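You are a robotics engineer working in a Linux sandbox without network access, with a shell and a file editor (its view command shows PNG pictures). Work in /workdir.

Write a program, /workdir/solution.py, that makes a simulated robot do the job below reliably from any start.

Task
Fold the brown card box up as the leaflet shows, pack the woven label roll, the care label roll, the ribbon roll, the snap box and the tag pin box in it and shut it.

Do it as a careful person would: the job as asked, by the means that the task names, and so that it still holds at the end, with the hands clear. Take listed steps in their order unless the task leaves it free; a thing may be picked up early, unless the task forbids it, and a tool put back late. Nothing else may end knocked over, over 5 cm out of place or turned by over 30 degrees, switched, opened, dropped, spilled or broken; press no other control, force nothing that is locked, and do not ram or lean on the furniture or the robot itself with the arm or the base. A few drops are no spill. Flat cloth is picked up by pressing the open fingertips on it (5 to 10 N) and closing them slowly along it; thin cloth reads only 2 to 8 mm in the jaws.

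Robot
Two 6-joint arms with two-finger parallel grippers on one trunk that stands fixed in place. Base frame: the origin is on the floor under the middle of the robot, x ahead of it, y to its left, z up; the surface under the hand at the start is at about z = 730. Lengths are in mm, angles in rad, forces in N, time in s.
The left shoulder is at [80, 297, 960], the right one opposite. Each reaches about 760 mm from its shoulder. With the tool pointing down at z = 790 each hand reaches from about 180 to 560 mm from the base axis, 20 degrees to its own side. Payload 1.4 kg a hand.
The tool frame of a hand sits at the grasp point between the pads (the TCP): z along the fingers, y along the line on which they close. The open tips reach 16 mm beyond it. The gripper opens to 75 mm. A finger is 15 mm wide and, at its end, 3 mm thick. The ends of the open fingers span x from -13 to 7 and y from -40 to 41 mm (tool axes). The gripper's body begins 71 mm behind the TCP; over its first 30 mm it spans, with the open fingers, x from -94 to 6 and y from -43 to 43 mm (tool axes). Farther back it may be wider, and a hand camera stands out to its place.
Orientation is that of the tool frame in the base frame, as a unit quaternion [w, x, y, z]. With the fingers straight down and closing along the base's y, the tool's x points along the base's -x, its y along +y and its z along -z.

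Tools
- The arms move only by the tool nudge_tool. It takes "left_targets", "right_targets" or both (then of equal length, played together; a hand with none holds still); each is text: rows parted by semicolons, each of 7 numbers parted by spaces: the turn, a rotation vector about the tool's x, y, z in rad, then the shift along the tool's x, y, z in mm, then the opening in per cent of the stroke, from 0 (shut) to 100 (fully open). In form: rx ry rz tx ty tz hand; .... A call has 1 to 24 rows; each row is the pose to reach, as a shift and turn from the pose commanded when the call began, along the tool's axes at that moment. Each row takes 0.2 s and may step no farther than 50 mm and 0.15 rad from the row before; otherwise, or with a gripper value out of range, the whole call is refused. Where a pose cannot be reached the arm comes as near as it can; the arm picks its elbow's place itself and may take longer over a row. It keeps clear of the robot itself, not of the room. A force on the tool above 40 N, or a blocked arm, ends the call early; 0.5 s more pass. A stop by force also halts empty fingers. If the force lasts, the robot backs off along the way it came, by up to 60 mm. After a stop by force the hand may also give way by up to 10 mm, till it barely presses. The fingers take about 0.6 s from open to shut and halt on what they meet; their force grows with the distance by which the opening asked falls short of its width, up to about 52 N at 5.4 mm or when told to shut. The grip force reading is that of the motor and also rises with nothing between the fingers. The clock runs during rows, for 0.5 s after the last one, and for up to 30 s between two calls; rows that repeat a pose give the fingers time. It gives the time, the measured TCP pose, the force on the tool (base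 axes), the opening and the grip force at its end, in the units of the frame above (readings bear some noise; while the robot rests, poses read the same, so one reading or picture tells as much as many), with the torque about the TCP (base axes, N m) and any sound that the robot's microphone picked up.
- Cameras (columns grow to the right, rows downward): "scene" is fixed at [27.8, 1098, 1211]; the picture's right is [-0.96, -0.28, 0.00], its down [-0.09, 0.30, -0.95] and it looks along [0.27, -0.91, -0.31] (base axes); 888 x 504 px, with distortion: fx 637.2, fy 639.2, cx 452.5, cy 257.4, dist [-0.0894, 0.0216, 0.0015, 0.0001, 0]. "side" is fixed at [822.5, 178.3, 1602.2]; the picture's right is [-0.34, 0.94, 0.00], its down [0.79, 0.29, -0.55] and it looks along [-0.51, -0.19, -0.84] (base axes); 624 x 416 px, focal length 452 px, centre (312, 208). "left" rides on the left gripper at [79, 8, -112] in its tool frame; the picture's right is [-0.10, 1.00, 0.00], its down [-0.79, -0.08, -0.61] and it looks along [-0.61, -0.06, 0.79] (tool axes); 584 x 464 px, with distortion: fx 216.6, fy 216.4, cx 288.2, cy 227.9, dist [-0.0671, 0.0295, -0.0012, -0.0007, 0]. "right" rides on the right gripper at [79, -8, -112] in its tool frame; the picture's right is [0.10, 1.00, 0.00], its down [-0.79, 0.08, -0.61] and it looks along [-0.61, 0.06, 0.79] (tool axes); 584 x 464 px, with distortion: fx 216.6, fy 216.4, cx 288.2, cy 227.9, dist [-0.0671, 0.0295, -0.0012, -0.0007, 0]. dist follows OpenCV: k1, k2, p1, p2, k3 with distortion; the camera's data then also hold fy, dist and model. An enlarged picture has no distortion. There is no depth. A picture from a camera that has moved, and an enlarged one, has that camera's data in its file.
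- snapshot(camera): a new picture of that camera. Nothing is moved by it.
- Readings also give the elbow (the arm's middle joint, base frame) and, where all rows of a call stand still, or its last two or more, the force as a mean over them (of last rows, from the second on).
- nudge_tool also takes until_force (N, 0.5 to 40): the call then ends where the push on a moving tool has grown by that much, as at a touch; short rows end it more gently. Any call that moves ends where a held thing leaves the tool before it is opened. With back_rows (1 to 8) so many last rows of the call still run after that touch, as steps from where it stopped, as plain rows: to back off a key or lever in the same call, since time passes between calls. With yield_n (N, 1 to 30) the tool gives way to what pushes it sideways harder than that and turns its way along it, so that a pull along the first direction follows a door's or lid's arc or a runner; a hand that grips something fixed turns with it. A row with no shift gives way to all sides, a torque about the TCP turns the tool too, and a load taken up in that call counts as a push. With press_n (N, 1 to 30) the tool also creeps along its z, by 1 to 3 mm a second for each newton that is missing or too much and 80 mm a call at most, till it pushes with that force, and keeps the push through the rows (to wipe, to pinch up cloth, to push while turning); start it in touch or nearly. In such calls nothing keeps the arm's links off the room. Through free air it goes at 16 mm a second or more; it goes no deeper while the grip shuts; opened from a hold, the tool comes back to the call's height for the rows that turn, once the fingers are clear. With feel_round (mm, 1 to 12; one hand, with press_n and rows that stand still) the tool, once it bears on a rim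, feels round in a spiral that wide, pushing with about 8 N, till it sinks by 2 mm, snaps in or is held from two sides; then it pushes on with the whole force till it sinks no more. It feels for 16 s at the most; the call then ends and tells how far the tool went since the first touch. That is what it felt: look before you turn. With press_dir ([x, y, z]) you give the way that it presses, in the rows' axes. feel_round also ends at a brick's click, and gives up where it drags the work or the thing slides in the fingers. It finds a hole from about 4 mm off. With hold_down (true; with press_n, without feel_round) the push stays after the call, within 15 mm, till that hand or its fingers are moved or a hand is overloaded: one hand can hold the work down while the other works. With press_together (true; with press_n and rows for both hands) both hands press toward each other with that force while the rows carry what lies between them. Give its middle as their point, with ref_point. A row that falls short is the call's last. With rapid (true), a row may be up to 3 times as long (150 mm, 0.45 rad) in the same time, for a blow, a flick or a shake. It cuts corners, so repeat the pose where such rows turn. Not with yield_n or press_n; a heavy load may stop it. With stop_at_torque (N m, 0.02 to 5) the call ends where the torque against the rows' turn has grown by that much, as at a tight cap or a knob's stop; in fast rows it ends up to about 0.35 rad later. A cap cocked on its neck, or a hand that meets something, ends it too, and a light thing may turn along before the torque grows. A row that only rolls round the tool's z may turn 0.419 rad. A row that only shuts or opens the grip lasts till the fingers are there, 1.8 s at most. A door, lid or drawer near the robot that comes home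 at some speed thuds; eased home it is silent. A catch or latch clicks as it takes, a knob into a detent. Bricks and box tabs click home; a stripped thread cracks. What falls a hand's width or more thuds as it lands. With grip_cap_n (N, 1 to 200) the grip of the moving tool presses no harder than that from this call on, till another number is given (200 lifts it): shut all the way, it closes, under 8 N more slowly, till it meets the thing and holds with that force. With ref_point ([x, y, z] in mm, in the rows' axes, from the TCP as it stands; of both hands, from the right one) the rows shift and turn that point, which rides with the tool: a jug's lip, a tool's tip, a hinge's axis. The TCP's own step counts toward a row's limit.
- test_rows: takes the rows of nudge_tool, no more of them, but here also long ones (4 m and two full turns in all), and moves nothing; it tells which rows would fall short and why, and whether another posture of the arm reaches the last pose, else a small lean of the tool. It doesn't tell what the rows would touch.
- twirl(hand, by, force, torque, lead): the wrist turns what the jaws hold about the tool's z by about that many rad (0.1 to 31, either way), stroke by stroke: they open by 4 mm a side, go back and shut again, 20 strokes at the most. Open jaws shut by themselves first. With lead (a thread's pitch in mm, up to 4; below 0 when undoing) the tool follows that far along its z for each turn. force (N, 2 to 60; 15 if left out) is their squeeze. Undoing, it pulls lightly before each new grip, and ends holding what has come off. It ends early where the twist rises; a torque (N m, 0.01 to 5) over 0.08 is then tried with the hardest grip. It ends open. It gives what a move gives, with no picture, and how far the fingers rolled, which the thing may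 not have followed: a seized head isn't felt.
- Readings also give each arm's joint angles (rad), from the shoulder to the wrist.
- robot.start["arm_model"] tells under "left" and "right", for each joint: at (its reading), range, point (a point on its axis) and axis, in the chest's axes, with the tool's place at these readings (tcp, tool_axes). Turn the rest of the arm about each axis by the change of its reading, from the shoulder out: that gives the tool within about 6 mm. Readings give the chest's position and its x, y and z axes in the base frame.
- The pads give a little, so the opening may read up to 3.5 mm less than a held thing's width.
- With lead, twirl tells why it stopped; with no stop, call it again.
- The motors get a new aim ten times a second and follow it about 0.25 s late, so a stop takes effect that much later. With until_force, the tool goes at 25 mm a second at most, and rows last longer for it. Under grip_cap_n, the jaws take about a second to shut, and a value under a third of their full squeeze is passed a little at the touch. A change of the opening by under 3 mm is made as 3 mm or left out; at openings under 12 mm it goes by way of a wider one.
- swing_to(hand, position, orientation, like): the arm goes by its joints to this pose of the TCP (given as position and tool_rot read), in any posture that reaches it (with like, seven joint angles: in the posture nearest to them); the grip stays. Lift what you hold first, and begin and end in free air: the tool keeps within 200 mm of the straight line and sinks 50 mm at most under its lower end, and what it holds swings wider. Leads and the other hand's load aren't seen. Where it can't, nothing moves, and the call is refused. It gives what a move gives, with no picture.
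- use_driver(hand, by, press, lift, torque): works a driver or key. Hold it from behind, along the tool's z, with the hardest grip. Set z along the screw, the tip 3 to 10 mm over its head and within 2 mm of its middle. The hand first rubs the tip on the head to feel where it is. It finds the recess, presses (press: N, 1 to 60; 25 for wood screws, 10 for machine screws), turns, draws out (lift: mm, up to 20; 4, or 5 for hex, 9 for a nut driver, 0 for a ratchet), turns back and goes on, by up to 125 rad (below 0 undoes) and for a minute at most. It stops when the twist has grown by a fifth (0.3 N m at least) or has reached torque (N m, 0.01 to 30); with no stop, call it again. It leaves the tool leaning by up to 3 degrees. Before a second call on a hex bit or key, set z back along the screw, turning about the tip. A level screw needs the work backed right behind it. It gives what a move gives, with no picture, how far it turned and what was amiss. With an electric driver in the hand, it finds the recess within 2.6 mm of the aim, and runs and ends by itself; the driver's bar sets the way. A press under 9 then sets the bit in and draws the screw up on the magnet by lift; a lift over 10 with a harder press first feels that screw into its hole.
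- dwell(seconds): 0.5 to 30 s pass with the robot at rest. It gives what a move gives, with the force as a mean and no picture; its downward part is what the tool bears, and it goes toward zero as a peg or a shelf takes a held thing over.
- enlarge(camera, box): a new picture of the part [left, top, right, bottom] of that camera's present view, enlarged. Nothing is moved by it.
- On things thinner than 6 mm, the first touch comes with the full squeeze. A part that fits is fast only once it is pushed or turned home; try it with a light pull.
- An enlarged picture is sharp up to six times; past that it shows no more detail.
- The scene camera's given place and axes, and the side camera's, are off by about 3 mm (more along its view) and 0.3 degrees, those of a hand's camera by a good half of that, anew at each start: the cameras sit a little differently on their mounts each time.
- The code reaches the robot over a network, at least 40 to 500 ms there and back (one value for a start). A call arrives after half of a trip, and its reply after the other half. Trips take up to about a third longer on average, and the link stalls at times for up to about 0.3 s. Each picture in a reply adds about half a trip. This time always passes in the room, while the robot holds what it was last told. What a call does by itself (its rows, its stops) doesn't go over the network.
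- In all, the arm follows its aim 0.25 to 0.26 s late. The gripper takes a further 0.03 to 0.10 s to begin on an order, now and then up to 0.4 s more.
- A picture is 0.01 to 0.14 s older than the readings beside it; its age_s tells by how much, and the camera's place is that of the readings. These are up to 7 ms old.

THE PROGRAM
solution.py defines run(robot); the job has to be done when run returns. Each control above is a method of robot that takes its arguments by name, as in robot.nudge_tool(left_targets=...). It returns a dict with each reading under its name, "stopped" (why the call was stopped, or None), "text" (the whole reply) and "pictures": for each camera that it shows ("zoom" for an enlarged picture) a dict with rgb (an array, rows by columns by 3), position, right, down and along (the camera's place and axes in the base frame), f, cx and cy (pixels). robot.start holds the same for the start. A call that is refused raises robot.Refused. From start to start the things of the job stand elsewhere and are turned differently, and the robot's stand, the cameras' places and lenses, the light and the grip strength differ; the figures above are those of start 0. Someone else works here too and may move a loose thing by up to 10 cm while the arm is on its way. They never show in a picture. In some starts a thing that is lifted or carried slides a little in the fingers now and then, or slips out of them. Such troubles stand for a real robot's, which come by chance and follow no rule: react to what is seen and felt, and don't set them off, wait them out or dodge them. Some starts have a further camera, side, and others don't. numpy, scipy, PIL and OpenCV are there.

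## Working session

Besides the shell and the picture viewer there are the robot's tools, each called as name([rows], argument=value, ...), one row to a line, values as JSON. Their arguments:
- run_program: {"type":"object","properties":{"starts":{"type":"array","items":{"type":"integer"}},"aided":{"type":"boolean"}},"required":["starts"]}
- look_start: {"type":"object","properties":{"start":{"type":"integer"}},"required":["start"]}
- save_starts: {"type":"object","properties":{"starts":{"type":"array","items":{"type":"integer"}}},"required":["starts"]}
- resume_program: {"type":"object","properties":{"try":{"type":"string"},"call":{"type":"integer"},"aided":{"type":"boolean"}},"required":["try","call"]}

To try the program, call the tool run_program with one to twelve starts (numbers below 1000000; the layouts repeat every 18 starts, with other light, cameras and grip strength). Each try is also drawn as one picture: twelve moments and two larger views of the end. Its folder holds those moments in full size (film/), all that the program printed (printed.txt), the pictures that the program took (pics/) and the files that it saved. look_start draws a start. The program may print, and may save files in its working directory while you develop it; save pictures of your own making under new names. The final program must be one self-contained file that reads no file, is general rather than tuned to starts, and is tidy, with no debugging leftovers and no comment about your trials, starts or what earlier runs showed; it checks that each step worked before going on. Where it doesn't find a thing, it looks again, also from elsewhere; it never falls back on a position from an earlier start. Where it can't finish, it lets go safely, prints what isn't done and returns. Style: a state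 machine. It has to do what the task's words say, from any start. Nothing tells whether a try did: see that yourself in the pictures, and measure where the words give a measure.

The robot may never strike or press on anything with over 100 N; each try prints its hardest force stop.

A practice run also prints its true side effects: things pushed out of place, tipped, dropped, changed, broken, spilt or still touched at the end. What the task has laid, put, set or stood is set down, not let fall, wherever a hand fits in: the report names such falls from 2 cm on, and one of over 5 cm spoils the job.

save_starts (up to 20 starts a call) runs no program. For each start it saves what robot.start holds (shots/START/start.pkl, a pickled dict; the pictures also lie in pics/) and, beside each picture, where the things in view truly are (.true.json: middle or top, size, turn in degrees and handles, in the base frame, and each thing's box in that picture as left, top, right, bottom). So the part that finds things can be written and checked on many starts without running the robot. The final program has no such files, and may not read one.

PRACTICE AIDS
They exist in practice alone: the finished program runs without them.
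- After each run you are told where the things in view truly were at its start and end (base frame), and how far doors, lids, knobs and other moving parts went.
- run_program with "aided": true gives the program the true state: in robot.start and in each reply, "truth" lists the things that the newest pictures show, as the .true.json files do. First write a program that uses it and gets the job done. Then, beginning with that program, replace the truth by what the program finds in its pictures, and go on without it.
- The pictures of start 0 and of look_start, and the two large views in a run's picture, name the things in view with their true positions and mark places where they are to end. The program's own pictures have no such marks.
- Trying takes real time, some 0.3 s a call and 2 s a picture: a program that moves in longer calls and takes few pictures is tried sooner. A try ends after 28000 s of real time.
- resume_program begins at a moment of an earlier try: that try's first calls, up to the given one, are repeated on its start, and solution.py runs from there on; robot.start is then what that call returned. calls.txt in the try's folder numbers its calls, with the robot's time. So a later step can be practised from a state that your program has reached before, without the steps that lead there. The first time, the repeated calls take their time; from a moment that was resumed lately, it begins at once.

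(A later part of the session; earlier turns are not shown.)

```bash
cd /workdir && cat src/4_*.py src/5_*.py
```

```text
"§ Moving the soft arms"
class Step(namedtuple('Step','pose width force point',defaults=(None,None,None))):
    """A tool pose with the jaws' opening, and the force that the hand is to put on a point."""
    def wrench(self):
        if self.force is None: return np.zeros(6)
        point=tip_of(self.pose) if self.point is None else self.point
        return np.r_[self.force,np.cross((point-self.pose[:3,3])/1000,self.force)]
    def adding(self,force): return self._replace(force=force+(0 if self.force is None else self.force))
    def slack(self): return self._replace(force=None)
    def up(self,height): return Step(raised(self.pose,height),self.width)
    def back(self,distance): return Step(backed(self.pose,distance),self.width)
Row=namedtuple('Row','q wrench width')
"# An arm whose command is much farther ahead of it than this counts as blocked."
MOST_LEAD=132
def rows_text(origin,poses,widths):
    rows=[]
    for T,width in zip(poses,widths):
        D=inverse(origin)@T;percent=np.clip(100*width/OPEN,0,100)
        rows.append(' '.join(f'{v:.5f}' for v in(*to_rotvec(D[:3,:3]),*D[:3,3],percent)))
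    return '; '.join(rows)
def split_long_rows(last,targets):
    """Cut each hand's (pose, width) targets into rows that are short enough, keeping the hands in step."""
    rows={hand:[] for hand in targets};last=dict(last)
    for together in zip(*targets.values()):
        spans=np.array([apart(last[hand],T) for hand,(T,_) in zip(targets,together)])
        n=int((spans/[49,0.147]).max())+1
        for hand,(T,width) in zip(targets,together):
            rows[hand]+=[(between(last[hand],T,(i+1)/n),width) for i in range(n)];last[hand]=T
    return rows
class Rig:
    """Both arms. It keeps account of what was commanded, as all motion is relative to that."""
    def __init__(self,robot):
        self.robot=robot;self.reply=robot.start;self.belief=Belief(robot.start)
        self.commanded={hand:read_pose(self.reply,hand) for hand in HANDS}
        self.wanted={hand:Row(self.joints(hand),np.zeros(6),OPEN) for hand in HANDS}
        self.heading={hand:np.zeros(6) for hand in HANDS}
        self.adrift=set();self.clicks=0
    def call(self,name,**arguments):
        try: reply=getattr(self.robot,name)(**arguments)
        except self.robot.Refused as refusal: raise Trouble(f'{name} was refused: {refusal}') from refusal
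        if 'left_position' in reply: self.reply=reply
        self.clicks+=sum(line.count('click') for line in re.findall('heard:.*',reply['text']))
        return reply
    def snapshot(self,camera):
        return self.belief.picture(camera,self.call('snapshot',camera=camera)['pictures'][camera])
    def joints(self,hand):
        fine=solve_arm(hand,read_pose(self.reply,hand));coarse=np.delete(self.reply[hand+'_joint angles'],2)
        return fine if fine is not None and np.abs(fine-coarse).max()<0.004 else coarse
    def opening(self,hand): return self.reply[hand+'_gripper_width']
    def pose(self,hand): return self.belief.true_pose(hand,self.joints(hand))
    def aim(self,hand): return self.belief.true_pose(hand,self.wanted[hand].q)
    def reached(self,hand,step):
        """Where the step's point of contact has really got to."""
        return apply(self.pose(hand)@inverse(step.pose),tip_of(step.pose) if step.point is None else step.point)
    def command_for(self,hand,row):
        """The pose to command so that the arm, with its friction, bears the row's load at the row's angles."""
        torques=load_torques(hand,row.q,row.wrench);give=torques/STIFFNESS
        friction=(FRICTION+LOAD_FRICTION*np.abs(torques-weight_torques(hand,row.q)))*self.heading[hand]+BIAS
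        lead=apart(forward(hand,row.q+friction+give),forward(hand,row.q))[0]
        q=row.q+friction+give/max(1,lead/MOST_LEAD,np.abs(give).max()/0.45)
        return forward(hand,np.clip(q,JOINT_LOW+0.002,JOINT_HIGH-0.002))
    def take_stock(self):
        """After a stop both hands are commanded to where they are."""
        self.adrift=set(HANDS)
        for hand in HANDS:
            self.commanded[hand]=read_pose(self.reply,hand);self.heading[hand]=np.zeros(6)
            self.wanted[hand]=Row(self.joints(hand),np.zeros(6),self.wanted[hand].width)
    def send(self,targets,carrying=False,**options):
        """Play (pose, width) targets. Card that slips from the jaws is no trouble; a carried item is."""
        rows=split_long_rows(self.commanded,targets)
        while left:=len(next(iter(rows.values()))):
            n=-(-left//-(-left//24))
            texts={hand+'_targets':rows_text(self.commanded[hand],*zip(*rows[hand][:n])) for hand in rows}
            reply=self.call('nudge_tool',**texts,**options)
            if reply['stopped'] and(carrying or 'left the tool' not in reply['text']):
                self.take_stock();raise Trouble(f"stopped: {reply['stopped']}")
            if reply['stopped']:
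                n=int(re.search(r'in row (\d+)',reply['text'])[1])-1
                rest={hand:rows.get(hand,[(self.commanded[hand],self.wanted[hand].width)]*left)[n:] for hand in HANDS}
                self.commanded={hand:read_pose(reply,hand) for hand in HANDS};self.adrift=set(HANDS)
                rows=split_long_rows(self.commanded,rest);continue
            self.commanded.update({hand:rows[hand][n-1][0] for hand in rows})
            self.check_reach(reply,rows);rows={hand:rows[hand][n:] for hand in rows}
    def check_reach(self,reply,hands):
        misses=[float(mm) for mm in re.findall(r'short by ([\d.]+) mm',reply['text'])]
        if misses: self.adrift|=set(hands)
        if misses and max(misses)>14:
            for hand in hands:
                self.wanted[hand]=self.wanted[hand]._replace(q=self.joints(hand))
                self.commanded[hand]=self.command_for(hand,self.wanted[hand])
            raise Trouble('a pose was out of reach')
    def realign(self):
        """Give hands whose commanded pose is in doubt an absolute one. They must be in free air."""
        for hand in sorted(self.adrift):
            q=self.wanted[hand].q;T=forward(hand,q);turn=np.roll(Rotation.from_matrix(T[:3,:3]).as_quat(),1)
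            self.adrift.discard(hand)
            self.call('swing_to',hand=hand,position=T[:3,3].tolist(),orientation=turn.tolist(),like=np.insert(q,2,0).tolist())
            self.commanded[hand]=T;self.heading[hand]=np.zeros(6)
    def play(self,paths,hold=0,**options):
        """Play each hand's rows together, and keep the last for hold more rows."""
        n=max(len(path) for path in paths.values())+hold;targets={hand:[] for hand in paths}
        for hand,path in paths.items():
            for row in path+path[-1:]*(n-len(path)):
                self.heading[hand]=np.clip(self.heading[hand]+(row.q-self.wanted[hand].q)/0.003,-1,1)
                self.wanted[hand]=row
                targets[hand].append((self.command_for(hand,row),row.width))
        self.send(targets,**options)
    def line(self,hand,steps,speed=80,turn=0.6):
        """Rows that go straight from step to step."""
        rows=[];start=self.aim(hand);_,load,width=self.wanted[hand]
        for step in steps:
            width=width if step.width is None else step.width;change=step.wrench()-load;distance,angle=apart(start,step.pose)
            n=int(max(5*distance/speed,5*angle/turn,np.linalg.norm(change)/7)-1e-4)+1
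            for t in np.arange(1,n+1)/n:
                q=self.belief.motor_angles(hand,between(start,step.pose,t))
                if joint_margin(q)<0: raise Trouble(f'the {hand} hand cannot reach {step.pose[:3,3].round()}')
                rows.append(Row(q,load+t*change,width))
            start,load=step.pose,load+change
        return rows
    def move(self,hand,steps,speed=80,turn=0.6,hold=0,**options):
        self.play({hand:self.line(hand,steps,speed,turn)},hold,**options)
    def move_both(self,steps,speed=80,hold=0,**options):
        self.play({hand:self.line(hand,steps[hand],speed) for hand in steps},hold,**options)
    def stay(self,hand,rows,**options): self.play({hand:[self.wanted[hand]]*rows},**options)
"§ Placing the arms"
"# An arm is a set of balls (x, y, z, radius in the tool's frame): two fingers, the gripper with its camera, the wrist and the forearm. GUARDS are the radii that keep one arm's command clear of the other's."
FINGER_BALLS=np.array([(0,0,11,5),(-3,1,0,9),(-8,2,-14,12),(-8,4,-32,14),(-30,4,-28,13),(-8,8,-48,17),(-40,8,-48,18),(-72,8,-52,17)],float)
PALM_BALLS=np.array([(x,y,-70,20) for x in(-78,-55,-32,-8) for y in(-24,0,24)]+[(-44,0,z,30) for z in(-100,-120,-140,-166,-185)]+[(88,0,-122,18)]+[(x,0,-122,8) for x in(0,18,36,54,70)],float)
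RADII=np.r_[FINGER_BALLS[:,3],FINGER_BALLS[:,3],PALM_BALLS[:,3],[30]*3,[32]*3,25,[32]*9]
GUARDS=RADII+np.r_[[-10]*16,[-5]*3,[-14]*10,-8,2,2,5,-8,[-3]*5,0,0,6,0,3,1,7,[0]*9]
BULK=~np.isin(np.arange(len(RADII)),np.r_[0:5,8:13])
PARKED={hand:solve_arm(hand,tool([290,-MIRROR[hand]*330,960],-UP,[-1,0,0])) for hand in HANDS}
PRESS=22
Option=namedtuple('Option','value slack hand choice balls commanded')
def arm_balls(hand,q,width):
    T,points,axes=arm_chain(hand,q);elbow,cuff,wrist=points[2:5];inward=MIRROR[hand]*axes[4]
    finger=FINGER_BALLS[:,:3]+[0,width/2,0]
    return np.vstack([apply(T,np.r_[finger,finger*[1,-1,1],PALM_BALLS[:,:3]]),wrist-np.outer([30,45,65],inward),cuff+np.outer([0,-20,20],axes[3]),(cuff+wrist)/2-40*inward,elbow+np.outer(np.linspace(0,0.9,9),cuff-elbow)])
def trunk_gap(balls): return(np.maximum(balls[...,0]-170,balls[...,2]-875)-RADII).min()
def arm_gap(one,other,radii=RADII):
    n=len(radii);distances=cdist(np.reshape(one,(-1,3)),np.reshape(other,(-1,3)))
    return(distances.reshape(-1,n,len(other),n).min((0,2))-radii[:,None]-radii).min()
def finger_gap(step,points):
    """How far the two wedge-shaped fingers stay from some points."""
    x,y,z=apply(inverse(step.pose),points).T;depth=16-z;y=np.abs(y)-step.width/2
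    faces=[-depth,depth-71,x-7,(-x-6-0.85*depth)/1.31,-y,y-np.interp(depth,[0,26,66],[3,6,22])]
    return np.max(faces,0).min(initial=99)
def joint_path(hand,stations,width):
    rows=[]
    for a,b in zip(stations,stations[1:]):
        distance,angle=apart(forward(hand,a),forward(hand,b))
        n=int(max(np.abs(b-a).max()/0.13,distance/42,angle/0.13))+1
        rows+=[Row(q,np.zeros(6),width) for q in np.linspace(a,b,n+1)[1:]]
    return rows
def pressing(pose,force=PRESS): return Step(pose,0,-force*UP)
class Cell(Rig):
    """The arms with what is known of the work place: the table's bounds, the box and the items."""
    def __init__(self,robot):
        super().__init__(robot)
        self.near_edge=250.0;self.far_bound=800.0;self.right_bound=-560.0;self.left_bound=450.0
        self.items={};self.packed={};self.hold=None;self.variety=0;self.random=np.random.default_rng(0)
    def places(self):
        """Where the items on the table and those in the box are, in the base frame."""
        return{**self.items,**{name:self.belief.box()@local for name,local in self.packed.items()}}
    def is_over_floor(self,place):
        x,y,_=apply(inverse(self.belief.box()),place[:3,3]);return abs(x)<96 and abs(y)<66
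    def forget(self,name): self.items.pop(name,None);self.packed.pop(name,None)
    def note(self,name,place):
        self.forget(name)
        if self.is_over_floor(place): self.packed[name]=inverse(self.belief.box())@place
        else: self.items[name]=place
    def obstacles(self,changes=(),skip=()):
        """Points on the standing card and on the items' tops."""
        points=[self.belief.standing(changes,[name for name in skip if name in PANELS])]
        for name,place in self.places().items():
            if name not in skip:
                rim=item_outline(name);n=1 if ITEMS[name].is_round else 6
                rim=np.linspace(rim,np.roll(rim,-1,0),n,endpoint=False).reshape(-1,3)
                points.append(apply(raised(place,ITEMS[name].height),np.r_[rim,0.6*rim[::2]]))
        return np.vstack(points)
    def room_gap(self,balls):
        """Behind the items stands the leaflet, and to their left lie other low things."""
        x,y,z=np.moveaxis(balls,-1,0)
        gaps=[self.far_bound-x,y-self.right_bound,np.maximum(self.left_bound-y,z-TABLE-60)]
        return min((np.min(gaps,0)-RADII).min(),trunk_gap(balls)-5)
    def rate(self,hand,steps,obstacles=()):
        """The least slack, in about mm, over some steps, and the arm's balls as they are and as commanded."""
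        slack=25;balls=[];commanded=[]
        for step in steps:
            q=self.belief.motor_angles(hand,step.pose);margin=joint_margin(q)
            if margin<0.03: return -99,None,None
            arm=arm_balls(hand,q,step.width);balls.append(arm);commanded.append(arm)
            slack=min(slack,(margin-0.05)*100,(q[2]-0.5)*60,self.room_gap(arm),(arm[:,2]-RADII-TABLE)[BULK].min()-3)
            if step.force is not None:
                give=load_torques(hand,q,step.wrench())/STIFFNESS;commanded[-1]=arm_balls(hand,q+give,step.width)
                lead=np.linalg.norm(commanded[-1][0]-arm[0])
                slack=min(slack,joint_margin(q+give)*100,trunk_gap(commanded[-1]),(MOST_LEAD+20-lead)/2)
            if len(obstacles): slack=min(slack,1.5*(cdist(arm[BULK],obstacles).min(1)-RADII[BULK]).min())
        return slack,np.array(balls),np.array(commanded)
    def options(self,choices,steps_of,cost_of,obstacles,hands=HANDS,alone=0):
        """Each hand's feasible choices, best first. The other hand is away during the first alone steps."""
        options=[]
        for choice in choices:
            steps=steps_of(choice)
            for hand in hands:
                slack,balls,commanded=self.rate(hand,steps,obstacles)
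                if slack>-12:
                    value=slack+min(slack-4,0)-cost_of(choice)-self.variety*self.random.random()
                    options.append(Option(value,slack,hand,choice,balls[alone:],commanded[alone:]))
        return sorted(options,key=lambda option:-option.value)
    def holders(self,spots,obstacles,counter=np.zeros(3),z=HALF_CARD,sides=(-0.25,0,0.25,0.5),cost_of=lambda spot:0):
        """Options for pressing the box down with shut fingers at one of some spots, as (pose, cost)."""
        def steps_of(choice):
            press=pressing(choice[0]);return[press,press.adding(counter),press.up(65)]
        tips=[(apply(self.belief.box(),[*spot,z]),cost_of(spot)) for spot in spots];options=[]
        for hand in HANDS:
            choices=[(leaning(hand,tip,out,MIRROR[hand]*side,roll),cost+8*out+8*abs(side)+abs(roll)) for(tip,cost),out,side,roll in product(tips,(0,0.25,0.5),sides,(-1.3,-0.65,0,0.65,1.3)) if tip[0]>self.near_edge+10]
            gaps=[finger_gap(pressing(pose),obstacles[obstacles[:,2]>TABLE+z+10]) for pose,_ in choices]
            choices=[(pose,cost+1.5*max(0,14-gap)) for(pose,cost),gap in zip(choices,gaps) if gap>4]
            options+=self.options(choices,steps_of,lambda choice:choice[1],obstacles,[hand])
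        return sorted(options,key=lambda option:-option.value)
    @staticmethod
    def best(options):
        if not options: raise Trouble('no hand can get there')
        return options[0]
    @staticmethod
    def team(workers,helpers):
        """The best worker and helper that keep clear of each other."""
        best=(-np.inf,)
        for worker in workers[:24]:
            for helper in helpers:
                value=worker.value+0.5*helper.value
                if value<=best[0]: break
                if helper.hand==worker.hand: continue
                gap=min(arm_gap(worker.balls,helper.balls)+4,arm_gap(worker.commanded,helper.commanded,GUARDS))
                value-=0.5*max(0,32-gap)+3*max(0,22-gap)
                if gap>10 and value>best[0]: best=(value,worker,helper,gap)
        if len(best)==1: raise Trouble('the hands cannot get there together')
        return best[1:]
    def route_gap(self,paths,obstacles):
        """The least clearance on the way when the hands play these paths together."""
        n=max(map(len,paths.values()));balls={};gap=np.inf
        for hand in HANDS:
            path=paths.get(hand,[self.wanted[hand]]);path=path+path[-1:]*(n-len(path))
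            balls[hand]=arm=np.array([arm_balls(hand,row.q,row.width) for row in path])
            if hand in paths and n>2:
                way=arm[:-1];gap=min(gap,self.room_gap(way)+7,(way[...,2]-RADII).min()-TABLE-15)
                if len(obstacles): gap=min(gap,(cdist(way.reshape(-1,3),obstacles).min(1).reshape(n-1,-1)-RADII).min())
        return min(gap,*(arm_gap([a],[b])-15 for a,b in zip(*balls.values())))
    def routes(self,hand,goal):
        start=self.wanted[hand].q;end=PARKED[hand] if goal is None else self.belief.motor_angles(hand,goal.pose)
        if joint_margin(end)<0: raise Trouble(f'the {hand} hand cannot reach {goal.pose[:3,3].round()}')
        ways=[[]]
        for height in(840,900,970):
            lifted=[solve_arm(hand,raised(T,max(0,height-T[2,3]))) for T in(forward(hand,start),forward(hand,end))]
            ways.append([q for q in lifted if joint_margin(q)>0])
        ways+=[[PARKED[hand]],ways[-1][:1]+[PARKED[hand]]+ways[-1][1:]]
        width=self.wanted[hand].width if goal is None else goal.width
        return[joint_path(hand,[start,*way,end],width) for way in ways]
    def travel(self,goals):
        """Take hands through free air to their goal steps; None stands for the parking place."""
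        self.realign();obstacles=self.obstacles();routes=[self.routes(hand,goal) for hand,goal in goals.items()];best=(-np.inf,None)
        for paths in sorted(product(*routes),key=lambda paths:max(map(len,paths))):
            for waiting in[None]+list(goals)*(len(goals)>1):
                plan=dict(zip(goals,paths))
                if waiting: plan[waiting]=[self.wanted[waiting]]*(len(plan[OTHER[waiting]])*2//3)+plan[waiting]
                gap=self.route_gap(plan,obstacles)
                if gap>6: return self.play(plan)
                if gap>best[0]: best=(gap,plan)
        self.play(best[1])
    def creep(self,hand,step,**options):
        """Go to a step in free air and make up for the arm's lag. Returns the shift that this took."""
        self.move(hand,[step],hold=1,**options)
        shift=frame(p=np.clip(0.8*(step.pose[:3,3]-self.pose(hand)[:3,3]),-8,8))
        self.move(hand,[step._replace(pose=shift@step.pose)],hold=1,**options)
        return shift
    def let_go(self,hand,height=65):
        """Take a pressing hand's load off, and lift it."""
        pose=self.aim(hand);self.move(hand,[Step(pose,None,-2*UP),Step(raised(pose,8)),Step(raised(pose,height))])
    def braced(self,hand,steps,hold_down,share=0.7,speed=80,hold=0,**options):
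        """Move one hand while the other one holds the box down and meets a share of its level push."""
        path=self.line(hand,steps,speed);q=self.belief.motor_angles(OTHER[hand],hold_down.pose)
        brace=[Row(q,hold_down.adding(-share*row.wrench[:3]*[1,1,0]).wrench(),0) for row in path]
        self.play({hand:path,OTHER[hand]:brace},hold,**options)
    def follow(self,hand,stages,tolerance,most,tries=3,speed=40):
        """Go through stages of steps, correcting the push by the hand's lag. Returns the correction."""
        extra=np.zeros(3)
        def corrected(step):
            force=step.force+extra;level=force[:2]*min(1,most/max(np.hypot(*force[:2]),1e-6))
            return step._replace(force=np.r_[level,np.clip(force[2],-24,10)])
        for stage in stages:
            goal=stage[-1];is_last=stage is stages[-1]
            for attempt in range(tries if is_last else 2):
                self.move(hand,[corrected(step) for step in(stage[-1:] if attempt else stage)],speed)
                lag=goal.point-self.reached(hand,goal);give=compliance(hand,self.joints(hand),goal.point)
                extra=corrected(goal).force-goal.force+0.8*np.linalg.solve(give,np.clip(lag,-18,18))
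                if np.linalg.norm(lag)<(tolerance if is_last else 9): break
        return extra
    def withdraw(self):
        """Take all loads off, let go of any card, and draw both hands back and up from where they are."""
        for hand in HANDS:
            self.wanted[hand]=self.wanted[hand]._replace(q=np.clip(self.joints(hand),JOINT_LOW+0.01,JOINT_HIGH-0.01))
        with suppress(Trouble): self.move_both({hand:[Step(self.aim(hand))] for hand in HANDS},hold=1)
        for hand in sorted(HANDS,key=lambda hand:-self.pose(hand)[2,3]):
            here=Step(self.aim(hand));keeps=self.hold and self.hold.hand==hand
            if here.pose[2,3]>TABLE+(80 if keeps else 200): continue
            if not keeps and self.opening(hand)>self.wanted[hand].width+1.5: here=here._replace(width=min(OPEN,self.opening(hand)+16))
            for way in([here.back(30),here.back(30).up(60)],[here.up(70)],[here.back(60)])[int(bool(keeps)):]:
                with suppress(Trouble): self.move(hand,[here]*3+way,60);break
        self.realign()
    def settle_on(self,pictures,turn=0.6,least=0.55):
        """Fit the box in fresh pictures, searching the whole table if it is not where it was."""
        belief=self.belief;belief.loosen('box',[3,3,0.02]);belief.expect('lift',0,belief.part('lift',belief.prior))
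        for name in('back','lid'): belief.loosen(name,1.5*(belief.angle('back')>10))
        if belief.fit(pictures,least=0.7)>=0.7: return True
        before=belief.mean.copy(),belief.cov.copy()
        for guess in(belief.locate(pictures,turn)[0],belief.part('box')):
            belief.expect('box',guess,[12,12,0.07])
            if belief.fit(pictures,(26,18,12,8,5,4,3),least)>=least: return True
        belief.mean,belief.cov=before
        return False
    def look(self,*hands):
        """Check the box's pose with hovering hands' cameras just before they go down."""
        before=self.belief.box();self.play({hand:[self.wanted[hand]] for hand in hands})
        if not self.settle_on([self.snapshot(hand) for hand in hands]): raise Trouble('the box does not look as expected')
        distance,angle=apart(before,self.belief.box())
        if distance>14 or angle>0.08: raise Moved('the box has moved')
    def approach(self,hand,first,hold_down=None,height=60):
        """Hover over a first step and over the spot to hold down, and look. Returns that spot, corrected."""
        before=self.belief.box();helper=None if hold_down is None else hold_down.up(65)
        self.travel({hand:first.up(height),OTHER[hand]:helper});self.look(hand)
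        return hold_down and hold_down._replace(pose=self.belief.box()@inverse(before)@hold_down.pose)
    def descend(self,hand,steps,hold_down,counter=np.zeros(3)):
        """The worker goes to its steps while the helper comes down and presses."""
        down=[hold_down.up(3),hold_down.slack(),hold_down.adding(counter)]
        self.move_both({hand:steps,OTHER[hand]:down},75,hold=1)
    def viewpoint(self,hand,tip,lean):
        """A pose to look from, with the fingers leaning ahead (a tangent) by lean or as much as they must."""
        for ahead in np.arange(lean,1.3,0.1):
            pose=tool(tip,[ahead,0,-1],[-1,0,0]);q=self.belief.motor_angles(hand,pose)
            if joint_margin(q)>0.06 and q[2]>0.5: break
        return Step(pose,0)
    def watch(self,middle,height=300):
        """Pictures by both hands from above a point."""
        height=max(height,self.obstacles()[:,2].max(initial=0)-TABLE+165);goals={}
        for hand in HANDS:
            x,y=np.clip(middle[0],330,450),np.clip(middle[1],-150,150)-MIRROR[hand]*125
            goals[hand]=self.viewpoint(hand,[x+38,y,TABLE+height-134],-0.1)
        return self.pictures_from(goals)
    def pictures_from(self,goals):
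        self.travel(goals);hands=[hand for hand in goals if goals[hand]];self.play({hand:[self.wanted[hand]] for hand in hands})
        return[self.snapshot(hand) for hand in hands]
    def calibrate(self):
        """View the flat blank in several postures, which tells how the joints' readings are off."""
        belief=self.belief;x,y,_=belief.part('box');fitted=Counter()
        def learn(pictures):
            belief.loosen('box',[1,1,0.005]);fitted.update(picture.camera for picture in pictures if belief.align(picture))
        learn(self.watch([x,y]))
        for hand in HANDS:
            m=MIRROR[hand];middle=np.array([np.clip(x,340,420),-m*np.clip(-m*y,0,220),TABLE])
            for shift,out,side,roll in(((0,-60*m,120),0,0,0.7*m),((60,-20*m,85),0.4,0.3*m,0),((0,10*m,80),0.2,-0.3*m,-0.8*m)):
                step=Step(leaning(hand,middle+shift,out,side,-roll),0)
                if self.rate(hand,[step])[0]>0: learn(self.pictures_from({hand:step,OTHER[hand]:None}))
        return all(fitted[hand]>=2 for hand in HANDS)
    def observe(self,*creases):
        """Look at the box from above and measure some creases."""
        belief=self.belief;spot=np.mean([belief.crease(name)[:3,3] for name in creases]+[belief.box()[:3,3]],0)
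        if creases:
            frames=panel_frames(belief.angles())
            spot[0]=min(apply(belief.box()@frames[name],outline_of(name))[:,0].min() for name in creases)+45
        for height in(300,350):
            pictures=self.watch(spot,height)
            if self.measure(pictures,creases): return pictures
        raise Trouble('the box was not recognised')
    def measure(self,pictures,creases):
        belief=self.belief;creases=[name for name in CREASES if name in creases]
        mean,cov=belief.mean.copy(),belief.cov.copy()
        for _ in range(2*bool(creases)):
            self.settle_on(pictures,least=0.35);belief.scan(pictures,creases)
            found=belief.mean;belief.mean,belief.cov=mean.copy(),cov.copy()
            for block in('box',*creases): belief.expect(block,belief.part(block,found),[5,5,0.03] if block=='box' else 1.5)
            if belief.fit(pictures,(13,8,5,4,3),0.85)>=0.85: return True
        return self.settle_on(pictures)
```

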